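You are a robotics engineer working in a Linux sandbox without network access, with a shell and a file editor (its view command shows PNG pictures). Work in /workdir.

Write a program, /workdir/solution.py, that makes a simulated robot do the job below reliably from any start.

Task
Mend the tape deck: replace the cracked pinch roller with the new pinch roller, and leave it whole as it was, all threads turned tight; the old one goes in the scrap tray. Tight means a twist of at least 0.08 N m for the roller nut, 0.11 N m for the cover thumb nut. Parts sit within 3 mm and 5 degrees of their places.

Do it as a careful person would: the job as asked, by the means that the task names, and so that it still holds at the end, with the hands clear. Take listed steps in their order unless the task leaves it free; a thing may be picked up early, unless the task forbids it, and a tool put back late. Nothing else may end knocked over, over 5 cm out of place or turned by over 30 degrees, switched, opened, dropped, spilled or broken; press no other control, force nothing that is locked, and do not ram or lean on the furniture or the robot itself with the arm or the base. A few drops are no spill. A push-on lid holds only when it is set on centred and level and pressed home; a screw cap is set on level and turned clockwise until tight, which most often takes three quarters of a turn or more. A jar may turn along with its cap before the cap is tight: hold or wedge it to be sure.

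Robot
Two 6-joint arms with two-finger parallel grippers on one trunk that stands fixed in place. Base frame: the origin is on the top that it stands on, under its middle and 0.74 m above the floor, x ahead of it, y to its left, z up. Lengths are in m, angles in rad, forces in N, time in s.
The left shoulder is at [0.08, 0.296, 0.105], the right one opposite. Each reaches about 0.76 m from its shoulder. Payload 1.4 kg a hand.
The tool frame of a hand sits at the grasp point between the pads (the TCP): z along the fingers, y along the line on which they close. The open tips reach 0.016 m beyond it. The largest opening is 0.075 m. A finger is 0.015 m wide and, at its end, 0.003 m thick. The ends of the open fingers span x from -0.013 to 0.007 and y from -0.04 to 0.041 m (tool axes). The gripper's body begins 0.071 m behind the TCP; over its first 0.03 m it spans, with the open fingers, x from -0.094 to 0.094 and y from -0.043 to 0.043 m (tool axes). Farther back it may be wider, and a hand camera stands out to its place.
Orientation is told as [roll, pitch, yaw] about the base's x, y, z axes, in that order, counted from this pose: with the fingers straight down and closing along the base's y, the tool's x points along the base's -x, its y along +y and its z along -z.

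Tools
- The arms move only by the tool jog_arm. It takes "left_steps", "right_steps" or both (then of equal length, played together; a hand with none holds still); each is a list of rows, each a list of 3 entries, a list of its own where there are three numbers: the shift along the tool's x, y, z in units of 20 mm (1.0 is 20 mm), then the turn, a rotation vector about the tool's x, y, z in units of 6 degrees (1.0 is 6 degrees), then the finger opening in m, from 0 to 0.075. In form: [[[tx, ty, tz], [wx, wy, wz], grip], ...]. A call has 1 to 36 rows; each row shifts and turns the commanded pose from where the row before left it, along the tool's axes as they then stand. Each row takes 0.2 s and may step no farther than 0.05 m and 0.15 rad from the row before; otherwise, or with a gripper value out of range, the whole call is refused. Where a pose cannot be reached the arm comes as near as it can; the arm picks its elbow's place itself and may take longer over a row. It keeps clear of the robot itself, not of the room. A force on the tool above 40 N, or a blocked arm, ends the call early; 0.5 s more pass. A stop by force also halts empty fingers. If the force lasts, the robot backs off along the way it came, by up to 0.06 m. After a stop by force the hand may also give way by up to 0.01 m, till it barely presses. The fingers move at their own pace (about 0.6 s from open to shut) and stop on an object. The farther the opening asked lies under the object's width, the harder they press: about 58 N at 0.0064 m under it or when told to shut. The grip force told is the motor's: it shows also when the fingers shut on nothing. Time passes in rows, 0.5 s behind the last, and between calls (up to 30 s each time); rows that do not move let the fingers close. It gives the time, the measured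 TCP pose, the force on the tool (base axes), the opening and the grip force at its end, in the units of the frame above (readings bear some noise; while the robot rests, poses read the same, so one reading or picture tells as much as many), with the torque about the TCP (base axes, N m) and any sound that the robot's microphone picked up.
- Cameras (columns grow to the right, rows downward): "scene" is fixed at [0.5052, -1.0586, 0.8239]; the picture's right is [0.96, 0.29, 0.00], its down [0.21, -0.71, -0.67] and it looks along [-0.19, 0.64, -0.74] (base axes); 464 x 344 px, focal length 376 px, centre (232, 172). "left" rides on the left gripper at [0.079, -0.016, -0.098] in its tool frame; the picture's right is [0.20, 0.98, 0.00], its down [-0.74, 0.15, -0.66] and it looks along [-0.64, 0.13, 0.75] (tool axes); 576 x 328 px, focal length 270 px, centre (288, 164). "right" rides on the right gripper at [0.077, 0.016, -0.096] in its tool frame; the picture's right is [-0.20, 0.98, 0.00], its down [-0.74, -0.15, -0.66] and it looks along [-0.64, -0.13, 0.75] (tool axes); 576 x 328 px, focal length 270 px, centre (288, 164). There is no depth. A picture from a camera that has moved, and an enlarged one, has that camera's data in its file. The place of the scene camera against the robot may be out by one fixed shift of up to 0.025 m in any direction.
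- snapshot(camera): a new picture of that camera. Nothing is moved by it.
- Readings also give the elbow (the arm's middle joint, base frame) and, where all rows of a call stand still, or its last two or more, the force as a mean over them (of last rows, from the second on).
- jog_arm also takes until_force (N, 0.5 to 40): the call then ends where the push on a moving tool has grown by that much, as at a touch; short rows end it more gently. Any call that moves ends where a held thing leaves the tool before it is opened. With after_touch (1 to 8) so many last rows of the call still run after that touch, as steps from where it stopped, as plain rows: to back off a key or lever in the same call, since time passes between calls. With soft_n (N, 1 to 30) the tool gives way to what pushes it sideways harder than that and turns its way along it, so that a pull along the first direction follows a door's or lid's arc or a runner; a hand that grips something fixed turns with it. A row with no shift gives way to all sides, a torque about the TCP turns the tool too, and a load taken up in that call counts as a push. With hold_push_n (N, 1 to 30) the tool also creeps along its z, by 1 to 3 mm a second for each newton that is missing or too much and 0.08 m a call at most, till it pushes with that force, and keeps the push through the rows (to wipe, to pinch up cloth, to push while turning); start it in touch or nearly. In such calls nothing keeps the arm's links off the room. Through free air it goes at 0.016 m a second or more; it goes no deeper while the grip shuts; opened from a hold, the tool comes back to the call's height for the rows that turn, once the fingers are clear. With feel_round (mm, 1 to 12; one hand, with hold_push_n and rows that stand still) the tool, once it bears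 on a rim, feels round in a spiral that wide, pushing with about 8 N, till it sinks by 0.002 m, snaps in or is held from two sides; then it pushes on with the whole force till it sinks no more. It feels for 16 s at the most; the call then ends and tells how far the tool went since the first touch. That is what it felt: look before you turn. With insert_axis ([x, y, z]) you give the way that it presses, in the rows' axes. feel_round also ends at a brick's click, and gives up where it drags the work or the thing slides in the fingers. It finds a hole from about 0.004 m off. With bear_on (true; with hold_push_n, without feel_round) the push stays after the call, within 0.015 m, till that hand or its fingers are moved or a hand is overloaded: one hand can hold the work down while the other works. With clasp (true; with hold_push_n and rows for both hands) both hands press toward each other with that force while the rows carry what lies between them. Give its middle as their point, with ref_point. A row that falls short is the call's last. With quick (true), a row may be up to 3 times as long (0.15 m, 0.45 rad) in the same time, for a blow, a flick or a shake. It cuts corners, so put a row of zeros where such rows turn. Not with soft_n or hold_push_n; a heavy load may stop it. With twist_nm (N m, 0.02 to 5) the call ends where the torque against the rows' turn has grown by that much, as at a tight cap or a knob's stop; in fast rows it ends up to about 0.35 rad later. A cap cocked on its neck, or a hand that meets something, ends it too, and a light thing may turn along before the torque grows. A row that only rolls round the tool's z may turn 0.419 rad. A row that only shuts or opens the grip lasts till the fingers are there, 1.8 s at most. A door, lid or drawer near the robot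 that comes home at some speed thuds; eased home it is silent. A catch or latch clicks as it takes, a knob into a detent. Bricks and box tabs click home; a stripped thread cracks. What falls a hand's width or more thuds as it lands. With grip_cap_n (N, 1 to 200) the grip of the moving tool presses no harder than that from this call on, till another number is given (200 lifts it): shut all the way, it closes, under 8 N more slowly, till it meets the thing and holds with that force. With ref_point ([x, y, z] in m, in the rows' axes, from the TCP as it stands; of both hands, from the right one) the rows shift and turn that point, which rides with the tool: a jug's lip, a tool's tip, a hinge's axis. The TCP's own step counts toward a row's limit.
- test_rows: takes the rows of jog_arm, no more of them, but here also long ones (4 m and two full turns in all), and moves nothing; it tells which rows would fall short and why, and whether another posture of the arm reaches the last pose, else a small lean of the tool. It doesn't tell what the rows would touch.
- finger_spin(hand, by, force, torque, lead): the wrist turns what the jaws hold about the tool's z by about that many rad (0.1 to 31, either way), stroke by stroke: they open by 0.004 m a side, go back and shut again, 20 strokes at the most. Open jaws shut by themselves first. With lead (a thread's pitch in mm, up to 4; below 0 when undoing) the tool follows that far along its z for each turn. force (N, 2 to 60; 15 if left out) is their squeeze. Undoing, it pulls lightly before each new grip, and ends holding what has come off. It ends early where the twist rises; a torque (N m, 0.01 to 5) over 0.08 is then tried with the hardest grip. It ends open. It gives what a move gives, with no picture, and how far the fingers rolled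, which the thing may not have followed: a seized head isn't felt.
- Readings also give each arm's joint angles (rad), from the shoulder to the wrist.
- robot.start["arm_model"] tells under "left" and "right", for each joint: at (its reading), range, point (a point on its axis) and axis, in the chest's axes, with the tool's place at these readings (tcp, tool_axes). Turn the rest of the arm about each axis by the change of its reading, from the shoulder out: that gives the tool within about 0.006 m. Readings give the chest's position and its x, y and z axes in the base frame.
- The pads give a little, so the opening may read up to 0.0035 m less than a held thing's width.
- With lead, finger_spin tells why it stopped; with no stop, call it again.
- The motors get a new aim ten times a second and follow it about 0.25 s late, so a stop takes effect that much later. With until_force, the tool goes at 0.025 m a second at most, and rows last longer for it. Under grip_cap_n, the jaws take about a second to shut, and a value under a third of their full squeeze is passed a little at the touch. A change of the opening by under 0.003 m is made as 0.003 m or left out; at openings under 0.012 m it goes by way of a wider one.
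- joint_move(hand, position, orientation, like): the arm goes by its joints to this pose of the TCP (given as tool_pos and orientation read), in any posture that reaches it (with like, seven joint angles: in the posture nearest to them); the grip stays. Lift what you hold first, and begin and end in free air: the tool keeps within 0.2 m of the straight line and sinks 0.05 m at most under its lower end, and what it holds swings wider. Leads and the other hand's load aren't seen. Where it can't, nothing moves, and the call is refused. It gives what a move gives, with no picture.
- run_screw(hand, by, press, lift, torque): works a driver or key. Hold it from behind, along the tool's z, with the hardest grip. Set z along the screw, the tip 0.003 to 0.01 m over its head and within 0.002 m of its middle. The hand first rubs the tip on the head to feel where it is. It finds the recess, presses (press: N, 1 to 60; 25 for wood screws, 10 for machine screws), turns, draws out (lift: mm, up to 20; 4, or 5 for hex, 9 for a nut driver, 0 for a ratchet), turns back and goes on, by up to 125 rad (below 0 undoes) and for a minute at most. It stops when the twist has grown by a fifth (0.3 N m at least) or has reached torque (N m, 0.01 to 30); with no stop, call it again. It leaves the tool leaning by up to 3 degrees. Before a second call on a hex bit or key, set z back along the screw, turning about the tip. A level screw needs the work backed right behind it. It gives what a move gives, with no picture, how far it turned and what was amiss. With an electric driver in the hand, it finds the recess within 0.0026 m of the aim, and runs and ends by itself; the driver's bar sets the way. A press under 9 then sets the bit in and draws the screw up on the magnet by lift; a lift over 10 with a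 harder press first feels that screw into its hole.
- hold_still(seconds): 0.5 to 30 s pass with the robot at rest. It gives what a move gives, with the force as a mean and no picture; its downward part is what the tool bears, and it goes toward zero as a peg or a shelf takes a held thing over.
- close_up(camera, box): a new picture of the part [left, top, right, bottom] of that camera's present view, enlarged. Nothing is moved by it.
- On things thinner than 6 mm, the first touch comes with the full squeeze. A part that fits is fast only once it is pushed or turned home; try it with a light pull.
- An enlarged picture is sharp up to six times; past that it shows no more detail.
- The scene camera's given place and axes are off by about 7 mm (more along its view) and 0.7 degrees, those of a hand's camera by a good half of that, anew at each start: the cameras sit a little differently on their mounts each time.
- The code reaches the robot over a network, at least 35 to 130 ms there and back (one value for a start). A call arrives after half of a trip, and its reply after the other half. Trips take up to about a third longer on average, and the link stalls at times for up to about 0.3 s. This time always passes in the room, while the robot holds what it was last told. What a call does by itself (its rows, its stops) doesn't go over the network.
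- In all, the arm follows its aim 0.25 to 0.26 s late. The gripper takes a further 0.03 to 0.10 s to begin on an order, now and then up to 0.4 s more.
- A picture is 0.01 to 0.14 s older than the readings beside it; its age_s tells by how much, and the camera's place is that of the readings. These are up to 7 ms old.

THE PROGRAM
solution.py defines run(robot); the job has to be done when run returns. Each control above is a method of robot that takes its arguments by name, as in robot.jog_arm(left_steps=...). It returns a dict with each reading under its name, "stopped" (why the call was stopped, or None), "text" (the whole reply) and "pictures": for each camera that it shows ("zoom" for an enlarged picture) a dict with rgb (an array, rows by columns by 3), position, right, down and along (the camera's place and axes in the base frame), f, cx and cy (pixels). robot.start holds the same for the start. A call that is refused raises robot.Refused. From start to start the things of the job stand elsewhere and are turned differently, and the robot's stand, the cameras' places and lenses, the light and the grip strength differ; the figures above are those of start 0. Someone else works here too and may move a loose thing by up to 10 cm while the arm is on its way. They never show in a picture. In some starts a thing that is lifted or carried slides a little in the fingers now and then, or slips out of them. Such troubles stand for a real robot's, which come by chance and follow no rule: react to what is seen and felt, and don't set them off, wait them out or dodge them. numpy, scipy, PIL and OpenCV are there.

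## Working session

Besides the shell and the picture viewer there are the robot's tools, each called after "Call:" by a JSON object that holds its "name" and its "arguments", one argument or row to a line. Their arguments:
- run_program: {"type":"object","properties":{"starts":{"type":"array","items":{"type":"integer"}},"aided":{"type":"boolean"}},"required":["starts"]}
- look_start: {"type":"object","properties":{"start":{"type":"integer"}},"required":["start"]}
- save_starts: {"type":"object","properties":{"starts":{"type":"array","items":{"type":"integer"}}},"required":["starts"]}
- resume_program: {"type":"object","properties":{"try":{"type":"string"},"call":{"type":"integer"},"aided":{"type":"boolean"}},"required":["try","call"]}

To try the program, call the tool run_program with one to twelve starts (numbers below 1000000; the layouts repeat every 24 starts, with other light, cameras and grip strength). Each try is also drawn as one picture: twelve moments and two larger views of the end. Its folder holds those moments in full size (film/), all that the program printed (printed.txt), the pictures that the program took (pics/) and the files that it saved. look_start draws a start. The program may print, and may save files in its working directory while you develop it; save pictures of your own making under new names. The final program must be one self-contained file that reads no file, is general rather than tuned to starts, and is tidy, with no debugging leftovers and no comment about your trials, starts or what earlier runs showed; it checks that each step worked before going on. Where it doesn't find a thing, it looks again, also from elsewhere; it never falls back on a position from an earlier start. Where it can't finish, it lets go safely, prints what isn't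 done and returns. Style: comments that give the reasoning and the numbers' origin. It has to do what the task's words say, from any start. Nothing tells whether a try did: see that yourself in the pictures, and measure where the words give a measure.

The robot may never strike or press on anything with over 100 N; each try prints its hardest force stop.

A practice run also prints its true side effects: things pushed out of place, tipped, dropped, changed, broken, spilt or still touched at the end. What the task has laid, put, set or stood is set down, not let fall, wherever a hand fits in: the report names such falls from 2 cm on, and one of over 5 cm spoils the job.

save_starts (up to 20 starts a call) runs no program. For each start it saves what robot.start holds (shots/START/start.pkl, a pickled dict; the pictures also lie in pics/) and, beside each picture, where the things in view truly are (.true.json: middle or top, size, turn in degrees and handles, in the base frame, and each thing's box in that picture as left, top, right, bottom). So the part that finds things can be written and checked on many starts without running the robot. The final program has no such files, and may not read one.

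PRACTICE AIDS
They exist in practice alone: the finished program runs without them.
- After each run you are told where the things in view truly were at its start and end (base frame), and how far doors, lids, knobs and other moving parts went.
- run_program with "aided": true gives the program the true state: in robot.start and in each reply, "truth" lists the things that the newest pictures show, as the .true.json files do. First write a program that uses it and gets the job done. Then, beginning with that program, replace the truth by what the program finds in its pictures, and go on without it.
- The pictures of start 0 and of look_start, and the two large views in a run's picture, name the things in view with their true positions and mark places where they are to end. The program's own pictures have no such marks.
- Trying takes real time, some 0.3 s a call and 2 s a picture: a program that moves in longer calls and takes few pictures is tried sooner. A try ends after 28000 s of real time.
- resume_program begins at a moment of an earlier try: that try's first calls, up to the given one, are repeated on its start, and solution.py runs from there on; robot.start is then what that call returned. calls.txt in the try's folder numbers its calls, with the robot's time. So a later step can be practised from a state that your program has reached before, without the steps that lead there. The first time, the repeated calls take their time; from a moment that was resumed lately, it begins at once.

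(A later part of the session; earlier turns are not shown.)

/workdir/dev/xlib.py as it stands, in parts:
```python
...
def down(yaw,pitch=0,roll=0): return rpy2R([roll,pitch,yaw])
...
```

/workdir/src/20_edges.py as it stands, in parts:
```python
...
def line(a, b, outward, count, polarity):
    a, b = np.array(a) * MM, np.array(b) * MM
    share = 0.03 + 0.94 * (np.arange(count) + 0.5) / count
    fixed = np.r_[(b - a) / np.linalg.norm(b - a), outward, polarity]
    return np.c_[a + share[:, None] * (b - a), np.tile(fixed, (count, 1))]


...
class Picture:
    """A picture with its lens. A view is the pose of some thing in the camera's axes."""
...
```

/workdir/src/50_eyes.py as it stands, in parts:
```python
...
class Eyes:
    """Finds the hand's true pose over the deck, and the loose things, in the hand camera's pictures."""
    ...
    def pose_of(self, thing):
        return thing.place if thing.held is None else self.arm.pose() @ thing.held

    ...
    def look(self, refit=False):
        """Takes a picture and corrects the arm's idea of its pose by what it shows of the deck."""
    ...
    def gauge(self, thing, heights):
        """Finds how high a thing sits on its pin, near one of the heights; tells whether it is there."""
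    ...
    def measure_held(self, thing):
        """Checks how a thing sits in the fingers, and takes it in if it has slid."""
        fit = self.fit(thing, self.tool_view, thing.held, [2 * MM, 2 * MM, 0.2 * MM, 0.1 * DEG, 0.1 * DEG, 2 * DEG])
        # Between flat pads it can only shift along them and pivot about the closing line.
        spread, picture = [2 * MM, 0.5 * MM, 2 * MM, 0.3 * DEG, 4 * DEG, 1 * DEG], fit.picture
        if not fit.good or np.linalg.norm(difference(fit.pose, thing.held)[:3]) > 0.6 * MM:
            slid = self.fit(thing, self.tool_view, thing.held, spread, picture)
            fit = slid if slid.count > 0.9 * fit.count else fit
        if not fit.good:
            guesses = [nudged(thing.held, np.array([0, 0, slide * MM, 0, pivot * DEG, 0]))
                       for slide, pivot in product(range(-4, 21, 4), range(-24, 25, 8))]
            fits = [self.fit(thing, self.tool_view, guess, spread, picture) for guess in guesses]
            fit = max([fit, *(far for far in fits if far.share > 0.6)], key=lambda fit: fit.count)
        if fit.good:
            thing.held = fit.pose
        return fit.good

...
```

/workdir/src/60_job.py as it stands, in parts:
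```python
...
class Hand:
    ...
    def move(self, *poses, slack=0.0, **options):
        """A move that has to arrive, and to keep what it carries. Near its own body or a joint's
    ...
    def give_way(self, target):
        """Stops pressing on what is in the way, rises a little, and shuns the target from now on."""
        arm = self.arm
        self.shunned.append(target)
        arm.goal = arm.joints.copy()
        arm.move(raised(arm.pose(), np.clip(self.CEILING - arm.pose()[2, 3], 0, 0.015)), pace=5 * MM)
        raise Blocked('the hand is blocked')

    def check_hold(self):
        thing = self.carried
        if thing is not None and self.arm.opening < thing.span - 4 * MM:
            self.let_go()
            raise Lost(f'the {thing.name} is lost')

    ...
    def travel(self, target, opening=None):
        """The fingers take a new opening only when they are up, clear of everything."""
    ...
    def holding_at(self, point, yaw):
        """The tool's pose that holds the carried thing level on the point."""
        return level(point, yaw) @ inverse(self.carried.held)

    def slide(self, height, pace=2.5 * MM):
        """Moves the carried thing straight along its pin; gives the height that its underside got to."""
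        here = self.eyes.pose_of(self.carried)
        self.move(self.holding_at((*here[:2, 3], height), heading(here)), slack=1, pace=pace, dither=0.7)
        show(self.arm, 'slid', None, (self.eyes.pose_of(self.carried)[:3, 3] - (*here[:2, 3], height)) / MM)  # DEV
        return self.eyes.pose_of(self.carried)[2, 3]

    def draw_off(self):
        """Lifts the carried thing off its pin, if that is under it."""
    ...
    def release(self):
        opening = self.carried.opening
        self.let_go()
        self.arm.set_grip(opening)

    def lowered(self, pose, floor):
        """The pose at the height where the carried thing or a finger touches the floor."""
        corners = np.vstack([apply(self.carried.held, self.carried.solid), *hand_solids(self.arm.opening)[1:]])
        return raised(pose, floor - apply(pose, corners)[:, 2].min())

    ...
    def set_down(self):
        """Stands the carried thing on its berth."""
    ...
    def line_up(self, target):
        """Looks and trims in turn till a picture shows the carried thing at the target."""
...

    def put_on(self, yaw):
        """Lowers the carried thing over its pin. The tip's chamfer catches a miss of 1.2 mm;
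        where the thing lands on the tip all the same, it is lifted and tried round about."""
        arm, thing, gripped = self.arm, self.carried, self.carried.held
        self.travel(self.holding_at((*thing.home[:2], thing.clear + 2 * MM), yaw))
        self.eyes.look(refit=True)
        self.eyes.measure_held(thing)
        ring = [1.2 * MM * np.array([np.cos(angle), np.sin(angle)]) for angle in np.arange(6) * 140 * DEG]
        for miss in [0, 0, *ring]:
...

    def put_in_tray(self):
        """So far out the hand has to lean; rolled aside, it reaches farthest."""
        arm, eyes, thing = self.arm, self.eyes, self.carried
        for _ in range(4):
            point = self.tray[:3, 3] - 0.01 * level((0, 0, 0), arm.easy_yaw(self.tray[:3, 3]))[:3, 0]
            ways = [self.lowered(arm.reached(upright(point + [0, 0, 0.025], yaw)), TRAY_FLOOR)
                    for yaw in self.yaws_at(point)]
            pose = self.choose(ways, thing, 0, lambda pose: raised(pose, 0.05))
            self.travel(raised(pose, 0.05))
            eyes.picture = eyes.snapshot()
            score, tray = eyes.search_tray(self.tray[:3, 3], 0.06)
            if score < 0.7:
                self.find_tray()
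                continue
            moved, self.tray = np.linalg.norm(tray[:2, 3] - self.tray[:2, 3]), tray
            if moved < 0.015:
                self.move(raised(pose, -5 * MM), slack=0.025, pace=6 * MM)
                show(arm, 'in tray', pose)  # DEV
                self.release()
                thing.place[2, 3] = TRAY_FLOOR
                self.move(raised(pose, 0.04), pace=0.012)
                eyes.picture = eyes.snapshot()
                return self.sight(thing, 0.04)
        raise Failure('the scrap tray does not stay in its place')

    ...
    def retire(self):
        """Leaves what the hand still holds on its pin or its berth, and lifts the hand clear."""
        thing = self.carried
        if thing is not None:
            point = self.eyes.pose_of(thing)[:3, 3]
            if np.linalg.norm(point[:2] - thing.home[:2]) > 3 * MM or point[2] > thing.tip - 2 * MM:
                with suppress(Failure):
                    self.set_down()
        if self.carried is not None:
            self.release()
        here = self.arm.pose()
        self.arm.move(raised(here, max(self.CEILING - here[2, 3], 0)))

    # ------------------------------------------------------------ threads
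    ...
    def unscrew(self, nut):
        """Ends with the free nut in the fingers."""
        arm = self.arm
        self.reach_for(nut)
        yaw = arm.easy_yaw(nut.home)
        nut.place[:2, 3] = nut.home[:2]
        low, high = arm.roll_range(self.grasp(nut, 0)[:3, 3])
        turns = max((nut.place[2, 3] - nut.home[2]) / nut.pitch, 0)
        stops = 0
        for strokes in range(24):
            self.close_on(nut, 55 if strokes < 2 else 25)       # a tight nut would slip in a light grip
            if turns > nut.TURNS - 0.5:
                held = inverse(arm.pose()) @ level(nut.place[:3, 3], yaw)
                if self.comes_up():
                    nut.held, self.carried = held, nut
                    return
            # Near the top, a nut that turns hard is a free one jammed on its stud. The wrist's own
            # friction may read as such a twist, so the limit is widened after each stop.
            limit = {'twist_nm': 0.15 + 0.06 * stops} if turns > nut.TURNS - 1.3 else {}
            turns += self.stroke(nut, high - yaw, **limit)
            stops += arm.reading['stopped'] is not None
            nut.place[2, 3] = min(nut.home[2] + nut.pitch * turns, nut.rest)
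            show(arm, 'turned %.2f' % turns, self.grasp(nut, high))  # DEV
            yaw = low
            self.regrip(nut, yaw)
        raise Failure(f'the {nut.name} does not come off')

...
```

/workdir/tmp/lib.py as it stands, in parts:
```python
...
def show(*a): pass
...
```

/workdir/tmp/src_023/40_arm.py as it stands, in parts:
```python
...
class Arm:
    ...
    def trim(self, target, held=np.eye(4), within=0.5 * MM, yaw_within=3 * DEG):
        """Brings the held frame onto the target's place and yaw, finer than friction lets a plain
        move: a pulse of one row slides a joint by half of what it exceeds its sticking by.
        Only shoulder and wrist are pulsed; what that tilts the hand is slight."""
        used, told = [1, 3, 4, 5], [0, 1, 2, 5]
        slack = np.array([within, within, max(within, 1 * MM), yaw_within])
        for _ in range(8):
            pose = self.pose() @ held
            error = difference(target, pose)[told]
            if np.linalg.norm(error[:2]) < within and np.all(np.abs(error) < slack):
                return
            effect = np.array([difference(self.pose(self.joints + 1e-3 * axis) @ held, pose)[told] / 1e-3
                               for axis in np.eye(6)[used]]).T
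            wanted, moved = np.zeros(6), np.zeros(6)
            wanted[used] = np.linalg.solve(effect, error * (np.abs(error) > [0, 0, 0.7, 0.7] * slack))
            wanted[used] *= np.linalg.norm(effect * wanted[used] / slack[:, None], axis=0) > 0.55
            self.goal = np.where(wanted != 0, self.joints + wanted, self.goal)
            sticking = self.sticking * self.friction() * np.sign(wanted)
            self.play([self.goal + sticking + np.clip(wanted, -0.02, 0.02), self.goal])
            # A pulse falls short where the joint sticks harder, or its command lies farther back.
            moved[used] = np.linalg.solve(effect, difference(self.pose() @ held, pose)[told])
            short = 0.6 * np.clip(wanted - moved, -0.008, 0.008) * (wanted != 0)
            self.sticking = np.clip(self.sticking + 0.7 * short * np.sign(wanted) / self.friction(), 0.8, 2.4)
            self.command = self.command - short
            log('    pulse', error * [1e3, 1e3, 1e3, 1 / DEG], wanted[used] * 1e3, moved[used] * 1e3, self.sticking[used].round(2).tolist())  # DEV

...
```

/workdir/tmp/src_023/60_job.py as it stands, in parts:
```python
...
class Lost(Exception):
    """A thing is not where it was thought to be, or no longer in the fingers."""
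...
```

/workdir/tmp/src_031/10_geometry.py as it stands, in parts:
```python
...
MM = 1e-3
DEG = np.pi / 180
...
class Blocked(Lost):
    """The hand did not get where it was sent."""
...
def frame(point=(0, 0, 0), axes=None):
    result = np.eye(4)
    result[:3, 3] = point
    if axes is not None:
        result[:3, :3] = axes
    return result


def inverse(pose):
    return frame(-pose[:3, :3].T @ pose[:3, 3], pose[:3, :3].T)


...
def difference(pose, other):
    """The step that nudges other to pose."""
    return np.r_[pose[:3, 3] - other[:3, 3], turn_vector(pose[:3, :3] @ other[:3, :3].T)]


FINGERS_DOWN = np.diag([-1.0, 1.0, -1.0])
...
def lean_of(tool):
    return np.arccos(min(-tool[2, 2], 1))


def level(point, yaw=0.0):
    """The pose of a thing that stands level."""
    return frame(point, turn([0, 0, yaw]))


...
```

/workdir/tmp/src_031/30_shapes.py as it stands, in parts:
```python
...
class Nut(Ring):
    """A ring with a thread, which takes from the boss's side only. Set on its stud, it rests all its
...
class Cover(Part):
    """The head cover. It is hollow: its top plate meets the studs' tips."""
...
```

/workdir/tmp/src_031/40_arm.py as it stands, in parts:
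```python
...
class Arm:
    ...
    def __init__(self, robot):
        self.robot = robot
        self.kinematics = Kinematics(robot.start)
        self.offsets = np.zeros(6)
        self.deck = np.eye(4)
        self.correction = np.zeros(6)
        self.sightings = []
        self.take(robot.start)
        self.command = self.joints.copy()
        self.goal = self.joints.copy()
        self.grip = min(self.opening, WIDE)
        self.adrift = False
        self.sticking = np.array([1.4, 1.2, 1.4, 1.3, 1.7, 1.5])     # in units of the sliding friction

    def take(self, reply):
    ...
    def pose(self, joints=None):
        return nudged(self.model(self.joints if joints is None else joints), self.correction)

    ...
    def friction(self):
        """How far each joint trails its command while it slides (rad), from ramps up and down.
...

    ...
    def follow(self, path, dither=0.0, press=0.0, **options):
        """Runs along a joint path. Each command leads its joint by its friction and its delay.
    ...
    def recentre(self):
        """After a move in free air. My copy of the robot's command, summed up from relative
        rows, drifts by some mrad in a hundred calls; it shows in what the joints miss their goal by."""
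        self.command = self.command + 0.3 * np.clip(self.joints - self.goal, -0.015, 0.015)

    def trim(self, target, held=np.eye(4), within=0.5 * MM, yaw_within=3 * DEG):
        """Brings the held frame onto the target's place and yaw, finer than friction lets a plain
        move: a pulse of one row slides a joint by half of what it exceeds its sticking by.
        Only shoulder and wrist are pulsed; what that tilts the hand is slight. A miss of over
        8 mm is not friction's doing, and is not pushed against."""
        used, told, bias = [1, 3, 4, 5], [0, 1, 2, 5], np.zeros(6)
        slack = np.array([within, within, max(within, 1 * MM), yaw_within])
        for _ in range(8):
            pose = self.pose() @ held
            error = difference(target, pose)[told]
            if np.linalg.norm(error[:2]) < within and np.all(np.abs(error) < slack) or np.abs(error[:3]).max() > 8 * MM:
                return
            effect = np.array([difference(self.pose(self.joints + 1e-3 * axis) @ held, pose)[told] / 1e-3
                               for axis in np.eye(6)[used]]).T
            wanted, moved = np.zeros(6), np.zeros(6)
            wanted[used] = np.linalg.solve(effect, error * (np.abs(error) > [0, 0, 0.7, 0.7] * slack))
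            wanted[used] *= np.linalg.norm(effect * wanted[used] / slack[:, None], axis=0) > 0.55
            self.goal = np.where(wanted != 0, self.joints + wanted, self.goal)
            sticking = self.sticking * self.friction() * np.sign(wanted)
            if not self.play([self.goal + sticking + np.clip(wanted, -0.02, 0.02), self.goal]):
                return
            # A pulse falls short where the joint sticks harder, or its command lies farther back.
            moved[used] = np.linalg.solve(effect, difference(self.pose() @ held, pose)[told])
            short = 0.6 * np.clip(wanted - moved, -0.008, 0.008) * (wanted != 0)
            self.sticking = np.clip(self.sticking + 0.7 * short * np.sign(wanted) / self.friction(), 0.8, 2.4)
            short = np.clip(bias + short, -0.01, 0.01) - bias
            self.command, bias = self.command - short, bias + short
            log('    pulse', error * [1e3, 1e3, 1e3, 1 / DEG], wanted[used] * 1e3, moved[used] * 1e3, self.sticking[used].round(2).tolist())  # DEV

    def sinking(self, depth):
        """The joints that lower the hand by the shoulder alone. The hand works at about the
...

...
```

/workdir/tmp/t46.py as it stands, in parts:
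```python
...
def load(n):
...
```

```bash
cd /workdir && cp -r src tmp/src_036 && python3 - <<'E'
def sub(p,old,new):
    s=open(p).read();assert s.count(old)==1,(p,old,s.count(old));open(p,'w').write(s.replace(old,new))
A='src/40_arm.py'
sub(A,'''        self.adrift = False
        self.sticking''','''        self.adrift = False
        self.bias = np.zeros(6)         # what trims have added to the command since the last free move
        self.sticking''')
sub(A,'''        rows, drifts by some mrad in a hundred calls; it shows in what the joints miss their goal by."""
        self.command = self.command + 0.3 * np.clip(self.joints - self.goal, -0.015, 0.015)
''','''        rows, drifts by some mrad in a hundred calls; it shows in what the joints miss their goal by.
        What friction cannot account for is mended at once."""
        miss, sticking = self.joints - self.goal, 1.6 * self.friction()
        self.command = self.command + 0.3 * np.clip(miss, -0.015, 0.015) + miss - np.clip(miss, -sticking, sticking)
        self.bias = np.zeros(6)
''')
sub(A,'''        used, told, bias = [1, 3, 4, 5], [0, 1, 2, 5], np.zeros(6)
''','''        used, told = [1, 3, 4, 5], [0, 1, 2, 5]
''')
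sub(A,'''            # A pulse falls short where the joint sticks harder, or its command lies farther back.
''','''            # A pulse falls short where the joint sticks harder, or its command lies farther back.
            # It does so too where the hand is caught, so the command is mended by 15 mrad at most.
''')
sub(A,'''            short = np.clip(bias + short, -0.01, 0.01) - bias
            self.command, bias = self.command - short, bias + short
''','''            short = np.clip(self.bias + short, -0.015, 0.015) - self.bias
            self.command, self.bias = self.command - short, self.bias + short
''')
E='src/50_eyes.py'
sub(E,'''        # Between flat pads it can only shift along them and pivot about the closing line.
        spread, picture = [2 * MM, 0.5 * MM, 2 * MM, 0.3 * DEG, 4 * DEG, 1 * DEG], fit.picture
''','''        # Between flat pads it can only shift along them, mostly downwards, and pivot about the closing line.
        spread, picture = [1 * MM, 0.5 * MM, 4 * MM, 0.3 * DEG, 4 * DEG, 1 * DEG], fit.picture
''')
sub(E,'''            fit = max([fit, *(far for far in fits if far.share > 0.6)], key=lambda fit: fit.count)
''','''            # A small ring is mistaken more easily than the cover, half of which may lie in the hand's shadow.
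            sure = [far for far in fits if far.share > (0.48 if thing is self.cover else 0.6)]
            fit = max([fit, *sure], key=lambda fit: fit.count)
''')
J='src/60_job.py'
sub(J,'''0, 0.015)), pace=5 * MM)
        raise Blocked''','''0, 0.015)), pace=5 * MM)
        arm.recentre()
        raise Blocked''')
sub(J,'''                held = inverse(arm.pose()) @ level(nut.place[:3, 3], yaw)
''','''                held = inverse(arm.pose()) @ level(nut.place[:3, 3], yaw)
                held[1, 3] = 0      # the fingers have centred it
''')
s=open(J).read()
a=s.index('    def put_on(self, yaw):');b=s.index('    def put_in_tray(')
s=s[:a]+'''    def lower_home(self):
        """Lowers the carried thing from just over its pin, by ever firmer pushes; tells whether it is down."""
        arm, thing = self.arm, self.carried
        depth = self.eyes.pose_of(thing)[2, 3] - thing.tip + 5 * MM
        arm.follow(np.linspace(arm.joints, arm.sinking(depth), 6)[1:])
        self.check_hold()
        show(arm, 'sunk', None, (self.eyes.pose_of(thing)[:3, 3] - (*thing.home[:2], thing.tip)) / MM)  # DEV
        if self.eyes.pose_of(thing)[2, 3] < thing.tip - 1.3 * MM:
            if any(self.slide(thing.rest - push * MM) < thing.rest + 1 * MM for push in (2, 4, 7)):
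                return True
        # It may have slid in the fingers on the way, and be down all the same.
        self.eyes.look()
        self.eyes.measure_held(thing)
        return self.eyes.pose_of(thing)[2, 3] < thing.rest + 1 * MM

    def put_on(self, yaw):
        """Puts the carried thing on its pin. The tip's chamfer catches a miss of 1.2 mm; where the thing
        lands on the tip all the same, it is lifted and tried round about. If it has also slid or
        pivoted in the fingers, it is set down for a new grip instead."""
        arm, thing, gripped = self.arm, self.carried, self.carried.held
        self.travel(self.holding_at((*thing.home[:2], thing.clear + 2 * MM), yaw))
        self.eyes.look(refit=True)
        self.eyes.measure_held(thing)
        ring = [1.2 * MM * np.array([np.cos(angle), np.sin(angle)]) for angle in np.arange(6) * 140 * DEG]
        for miss in [0, 0, *ring]:
            over = np.r_[thing.home[:2] + miss, thing.tip + 2 * MM]
            self.move(self.holding_at(over, yaw), pace=4 * MM)
            # The shoulder alone moves the hand on an arc, which strays on the way down to the tip.
            stray = (arm.pose(arm.sinking(2.5 * MM)) @ thing.held - arm.pose() @ thing.held)[:3, 3] * [1, 1, 0]
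            self.line_up(level(over - stray, yaw))
            if self.lower_home():
                self.release()
                self.eyes.look()
                if not self.eyes.gauge(thing, [thing.rest]):
                    raise Lost(f'the {thing.name} is lost')
                return
            if np.linalg.norm(difference(thing.held, gripped) / np.repeat([2 * MM, 3 * DEG], 3)) > 1:
                log('SLID', difference(thing.held, gripped) / np.repeat([MM, DEG], 3))  # DEV
                self.draw_off()
                return self.set_down()
            self.slide(thing.tip + 5 * MM)
        raise Blocked(f'the {thing.name} does not go on')

'''+s[b:]
open(J,'w').write(s)
sub(J,'''        if self.carried is not None:
            self.release()
        here = self.arm.pose()
''','''        if self.carried is not None:
            self.arm.move(self.lowered(self.arm.pose(), 0), pace=4 * MM, until_force=10)
            self.release()
        here = self.arm.pose()
''')
sub(J,'''        """Leaves what the hand still holds on its pin or its berth, and lifts the hand clear."""''','''        """Leaves what the hand still holds on its pin, its berth or else what is under it, and lifts the hand clear."""''')
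E
cat > tmp/t50.py <<'E'
import sys,glob,pickle,numpy as np
exec(''.join(open(f).read() for f in sorted(glob.glob('src/[0-6]*.py'))))
def log(*a): pass
np.set_printoptions(precision=1,suppress=True,linewidth=200)
for d,calls,thing,h in (('036_start114',(612,615),Nut('t',(11.0,2.7),13,(0,0,110),123,(66,64),0.8,0.11),(-.4,.1,18.9)),('036_start111',(551,558,561,609),Cover(),(-.3,.1,22.5))):
    L=pickle.load(open('runs/'+d+'/log.pkl','rb'));thing.held=frame(np.array(h)*MM,FINGERS_DOWN)
    for c in calls:
        n,k,r=L[c];e=Eyes.__new__(Eyes);e.tool_view=r['state'][1];e.cover=thing if isinstance(thing,Cover) else None
        class A: opening=r['state'][2]
        e.arm=A;p=Picture(list(r['pictures'].values())[0]);e.enlarge=lambda *a:p
        print(d,c,e.measure_held(thing),thing.held[:3,3]/MM,round(lean_of(inverse(thing.held))/DEG,1))
E
python3 tmp/t50.py; awk 'length>120' src/*.py | grep -v DEV
```

```text
036_start114 612 True [-0.1  0.1 21.3] 2.4
036_start114 615 True [-0.   0.1 21.3] 2.4
036_start111 551 True [-0.7  0.1 22.4] 0.0
036_start111 558 True [ 0.4  0.  29.1] 1.4
036_start111 561 True [ 0.4  0.  29.1] 1.4
036_start111 609 True [ 1.9  0.  28.2] 8.4
```

```bash
cd /workdir && ls && ls src dev && wc -l src/* && cat dev/build.sh dev/final.sh && cat dev/e11.py dev/e23.py
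```

```text
__pycache__
dev
pics
runs
shots
solution.py
src
start0
tmp
dev:
build.sh
droplib.py
e1.py
e10.py
e11.py
e12.py
e13.py
e14.py
e15.py
e16.py
e17.py
e18.py
e19.py
e2.py
e20.py
e21.py
e22.py
e23.py
e3.py
e4.py
e5.py
e6.py
e7.py
e8.py
e9.py
final.sh
harness.py
xlib.py

src:
10_geometry.py
20_edges.py
30_shapes.py
40_arm.py
50_eyes.py
60_job.py
65_steps.py
  200 src/10_geometry.py
  195 src/20_edges.py
  200 src/30_shapes.py
  250 src/40_arm.py
  293 src/50_eyes.py
  642 src/60_job.py
   72 src/65_steps.py
 1852 total
#!/bin/bash
cd /workdir; cat src/[0-6]*.py dev/harness.py "$@" > solution.py; python3 -m py_compile solution.py && echo built
#!/bin/bash
cd /workdir; cat src/[0-6]*.py | grep -v '# DEV$' > solution.py; python3 -m py_compile solution.py && echo final built
def main(robot):
    job=fresh(robot)
    try: dosteps(job)
    finally: job.hand.retire()
def main(robot):
    job=fresh(robot)
    pick=int(abs(robot.start['right_tool_pos'][0])*1e4)%5
    parts=[job.new_roller,job.spacer,job.roller_nut,job.left_nut,job.right_nut]
    todo={parts[pick].name,parts[(pick+2)%5].name}
    orig=Hand.put_on
    def put_on(s,yaw):
        t=s.carried
        if t.name in todo:
            todo.remove(t.name);log('INJECT',t.name);t.held=raised(t.held,-4*MM)
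        return orig(s,yaw)
    Hand.put_on=put_on
    try:
        dosteps(job);print('done')
    finally: job.hand.retire()
```

```bash
cd /workdir && cat src/40_arm*
```

```text
# ---------------------------------------------------------------- the arm

class Arm:
    """Moves the right hand to true poses, given in the deck frame.

    The motors' readings are out by a fixed angle at each joint. These angles and the deck's
    place are fitted to the hand poses seen in pictures; what is left over at the latest
    picture is added as a local correction.
    """
    ROW = 0.2
    # The soft wrist joints follow their command this much later than the big ones (s).
    DELAY = np.array([0, 0, 0, 0.14, 0.14, 0.14])
    STIFFNESS = np.array([80, 80, 80, 10, 10, 10])      # N m a radian, from pushes on the deck
    MARGIN = 0.035          # room at a joint's end for the command to lead the joint
    # The elbow is straight at 0.25 rad. Kept bent, it also keeps the upper arm off the deck's studs.
    LEAST_BEND = 0.8

    def __init__(self, robot):
        self.robot = robot
        self.kinematics = Kinematics(robot.start)
        self.offsets = np.zeros(6)
        self.deck = np.eye(4)
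        self.correction = np.zeros(6)
        self.sightings = []
        self.take(robot.start)
        self.command = self.joints.copy()
        self.goal = self.joints.copy()
        self.grip = min(self.opening, WIDE)
        self.adrift = False
        self.bias = np.zeros(6)         # what trims have added to the command since the last free move
        self.sticking = np.array([1.4, 1.2, 1.4, 1.3, 1.7, 1.5])     # in units of the sliding friction

    def take(self, reply):
        """Keeps a reply's readings. Angles read to 0.1 degree only, so the place is matched exactly."""
        self.reading = reply
        self.opening = reply['right_width']
        rough = np.array(reply['right_joint angles'])[Kinematics.JOINTS]
        self.joints = self.kinematics.solve(read_pose(reply), rough, rough - 0.02, rough + 0.02)
        return reply

    def model(self, joints):
        return inverse(self.deck) @ self.kinematics.pose(joints + self.offsets)

    def pose(self, joints=None):
        return nudged(self.model(self.joints if joints is None else joints), self.correction)

    def joints_for(self, pose, near=None):
        """The joints' ranges hold both for their readings and for their true angles."""
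        low = self.kinematics.low + np.maximum(self.MARGIN + self.offsets, 0.01)
        high = self.kinematics.high - np.maximum(self.MARGIN - self.offsets, 0.01)
        low[2] = self.LEAST_BEND
        near = self.goal if near is None else near
        target = self.deck @ nudged(pose, -self.correction)
        return self.kinematics.solve(target, near + self.offsets, low, high) - self.offsets

    def reached(self, pose):
        """The pose that the hand would truly take for this one."""
        point = pose[:3, 3]
        halfway = self.easy_yaw(point) + wrapped(yaw_of(pose) - self.easy_yaw(point)) / 2
        return self.pose(self.joints_for(pose, self.joints_for(upright(point, halfway))))

    def reaches(self, pose):
        return np.linalg.norm(difference(self.reached(pose), pose)[3:]) < 2 * DEG

    def shoulder(self):
        return apply(inverse(self.deck), self.kinematics.points[0])

    def reach(self):
        return np.linalg.norm((self.pose(self.goal)[:3, 3] - self.shoulder())[:2])

    def easy_yaw(self, point):
        """The yaw at which the wrist's roll is in the middle of its range: away from the shoulder."""
        away = point - self.shoulder()
        return np.arctan2(away[1], away[0])

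    def roll_range(self, point):
        """The lowest and highest yaw at which the hand can stand upright on the point."""
        ends = []
        for step in (-3 * DEG, 3 * DEG):
            yaw, joints = self.easy_yaw(point), self.goal
            while abs(yaw - self.easy_yaw(point)) < 130 * DEG:
                pose = upright(point, yaw + step)
                joints = self.joints_for(pose, joints)
                if abs(difference(self.pose(joints), pose)[5]) > 0.5 * DEG:
                    break
                yaw += step
            ends.append(yaw)
        return ends

    def friction(self):
        """How far each joint trails its command while it slides (rad), from ramps up and down.
        The shoulder's friction grows with its load, that is with the arm's reach."""
        return np.array([7, 2.5 + 58 * self.reach(), 15, 10.5, 11, 11]) * 1e-3

    def learn(self, seen, refit):
        """Takes in the hand's true pose as a picture showed it."""
        if refit:
            self.sightings.append((self.joints, seen))
            start = self.deck

            def misses(x):
                deck = nudged(start, np.r_[x[6:9], 0, 0, x[9]])
                rows = [difference(deck @ pose, self.kinematics.pose(joints + x[:6]))
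                        for joints, pose in self.sightings]
                # Good to 0.5 mm and 0.2 degrees; the big joints are seldom out by over a degree.
                return np.r_[(np.array(rows) / np.repeat([0.5 * MM, 0.2 * DEG], 3)).ravel(),
                             x[:6] / (np.array([1, 0.5, 0.5, 3, 3, 3]) * DEG)]

            x = least_squares(misses, np.r_[self.offsets, np.zeros(4)], x_scale=0.01, loss='soft_l1',
                              f_scale=2, max_nfev=8).x
            self.offsets, self.deck = x[:6], nudged(start, np.r_[x[6:9], 0, 0, x[9]])
        self.correction = difference(seen, self.model(self.joints))

    def rows(self, commands):
        """Joint commands as relative tool steps, and whether they need quick rows."""
        rows, last, longest = [], self.kinematics.pose(self.command), 0
        for joints in commands:
            pose = self.kinematics.pose(joints)
            step = inverse(last) @ pose
            shift, spin = step[:3, 3], turn_vector(step)
            # A plain row may step 0.05 m and 0.15 rad, a quick one three times as far.
            length = max(np.linalg.norm(shift) / 0.049, np.linalg.norm(spin) / 0.148)
            parts = int(length / 3) + 1
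            for k in range(parts):
                rows.append([(turn(-spin * k / parts) @ shift / parts / 0.02).tolist(),
                             (spin / parts / (6 * DEG)).tolist(), float(self.grip)])
            last, longest = pose, max(longest, length)
        return rows, longest > 1

    def leeway(self, poses):
        """The robot keeps well clear of its own body. This is how far it would let the hand stray
        at the end of a way through the poses, in steps of 4 mm; under zero if it would not get there."""
        path = self.path(poses, 0.1, 0.42)
        count = len(self.rows(path)[0])
        strays = [self.joints_for(nudged(poses[-1], size * MM * way), path[-1])
                  for size in (4, 8) for way in np.vstack([np.eye(6)[:2], -np.eye(6)[:3]])]
        text = self.robot.test_rows(right_steps=self.rows([*path, *strays])[0][:36])['text']
        short = re.search(r'fall short: row (\d+)', text)
        return 4 * MM * ((int(short[1]) - 1 - count) // 5 if short else 2)

    def play(self, commands, **options):
        """Sends joint commands, one a row. Tells whether all were played."""
        commands = np.clip(commands, self.kinematics.low + 0.012, self.kinematics.high - 0.012)
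        rows, quick = self.rows(commands)
        self.command = commands[-1]
        if quick:
            options['quick'] = True
        for first in range(0, len(rows), 36):
            reply = self.take(self.robot.jog_arm(right_steps=rows[first:first + 36], **options))
            if reply['stopped'] or 'short by' in reply['text']:
                # The robot has put its command where the hand is, to within the friction.
                self.command, self.goal, self.adrift = self.joints.copy(), self.joints.copy(), True
                return False
        return True

    def regain(self):
        """After a stop, in free air: shaking brings the joints onto the robot's true command."""
        if self.adrift:
            self.adrift = False
            sizes = np.linspace(2.8, 1.4, 10) * (-1) ** np.arange(10)
            self.play([*(self.command + size * self.friction() for size in sizes), self.command])
            self.command, self.goal = self.joints.copy(), self.joints.copy()

    def path(self, poses, pace, spin):
        """Joints along straight lines through the poses, a row every pace (m) or spin (rad),
        and every 25 mm of height."""
        stops = [self.pose(self.goal)]
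        for pose in poses:
            rolls = [wrapped(yaw_of(p) - self.easy_yaw(p[:3, 3])) for p in (stops[-1], pose)]
            if abs(rolls[1] - rolls[0]) > 140 * DEG:        # the short way round may lead past the roll's end
                middle = (stops[-1][:3, 3] + pose[:3, 3]) / 2
                stops.append(upright(middle, self.easy_yaw(middle) + np.mean(rolls)))
            stops.append(pose)
        joints, path = self.goal, []
        for last, pose in zip(stops, stops[1:]):
            step = difference(pose, last)
            count = 1 + int(max(np.linalg.norm(step[:3]) / pace, np.linalg.norm(step[3:]) / spin, abs(step[2]) / 0.025))
            for k in range(1, count + 1):
                joints = self.joints_for(nudged(last, step * k / count), joints)
                path.append(joints)

    def follow(self, path, dither=0.0, press=0.0, **options):
        """Runs along a joint path. Each command leads its joint by its friction and its delay.
        A dither, in units of the friction, keeps a part from jamming on its pin; press is a
        downward force (N) that the joints keep up on the way."""
        self.goal = path[-1]
        friction = self.friction()
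        lead = np.clip(self.command - self.joints, -friction, friction)
        path = np.vstack([self.joints, path, path[-1], path[-1]])
        commands = []
        for k in range(1, len(path) - 1):
            lead = np.clip(lead + friction * (path[k] - path[k - 1]) / 0.002, -friction, friction)
            speed = (path[k + 1] - path[k - 1]) / (2 * self.ROW)
            load = -press * self.kinematics.forward(path[k] + self.offsets)[1][2] / self.STIFFNESS
            commands.append(path[k] + lead + load + self.DELAY * speed + dither * friction * (-1) ** k)
        return self.play([*commands, self.goal], **options)

    def move(self, *poses, pace=0.025, spin=0.22, **options):
        return self.follow(self.path(poses, pace, spin), **options)

    def recentre(self):
        """After a move in free air. My copy of the robot's command, summed up from relative
        rows, drifts by some mrad in a hundred calls; it shows in what the joints miss their goal by.
        What friction cannot account for is mended at once."""
        miss, sticking = self.joints - self.goal, 1.6 * self.friction()
        self.command = self.command + 0.3 * np.clip(miss, -0.015, 0.015) + miss - np.clip(miss, -sticking, sticking)
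        self.bias = np.zeros(6)

    def trim(self, target, held=np.eye(4), within=0.5 * MM, yaw_within=3 * DEG):
        """Brings the held frame onto the target's place and yaw, finer than friction lets a plain
        move: a pulse of one row slides a joint by half of what it exceeds its sticking by.
        Only shoulder and wrist are pulsed; what that tilts the hand is slight. A miss of over
        8 mm is not friction's doing, and is not pushed against."""
        used, told = [1, 3, 4, 5], [0, 1, 2, 5]
        slack = np.array([within, within, max(within, 1 * MM), yaw_within])
        for _ in range(8):
            pose = self.pose() @ held
            error = difference(target, pose)[told]
            if np.linalg.norm(error[:2]) < within and np.all(np.abs(error) < slack) or np.abs(error[:3]).max() > 8 * MM:
                return
            effect = np.array([difference(self.pose(self.joints + 1e-3 * axis) @ held, pose)[told] / 1e-3
                               for axis in np.eye(6)[used]]).T
            wanted, moved = np.zeros(6), np.zeros(6)
            wanted[used] = np.linalg.solve(effect, error * (np.abs(error) > [0, 0, 0.7, 0.7] * slack))
            wanted[used] *= np.linalg.norm(effect * wanted[used] / slack[:, None], axis=0) > 0.55
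            self.goal = np.where(wanted != 0, self.joints + wanted, self.goal)
            sticking = self.sticking * self.friction() * np.sign(wanted)
            if not self.play([self.goal + sticking + np.clip(wanted, -0.02, 0.02), self.goal]):
                return
            # A pulse falls short where the joint sticks harder, or its command lies farther back.
            # It does so too where the hand is caught, so the command is mended by 15 mrad at most.
            moved[used] = np.linalg.solve(effect, difference(self.pose() @ held, pose)[told])
            short = 0.6 * np.clip(wanted - moved, -0.008, 0.008) * (wanted != 0)
            self.sticking = np.clip(self.sticking + 0.7 * short * np.sign(wanted) / self.friction(), 0.8, 2.4)
            short = np.clip(self.bias + short, -0.015, 0.015) - self.bias
            self.command, self.bias = self.command - short, self.bias + short
            log('    pulse', error * [1e3, 1e3, 1e3, 1 / DEG], wanted[used] * 1e3, moved[used] * 1e3, self.sticking[used].round(2).tolist())  # DEV

    def sinking(self, depth):
        """The joints that lower the hand by the shoulder alone. The hand works at about the
        shoulder's height, so this is nearly straight down, and no other joint's friction errs."""
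        fall = (self.pose()[2, 3] - self.pose(self.joints + [0, 1e-3, 0, 0, 0, 0])[2, 3]) / 1e-3
        return self.joints + [0, depth / fall, 0, 0, 0, 0]

    def set_grip(self, opening, **options):
        self.grip = opening
        return self.play([self.command], **options)
```

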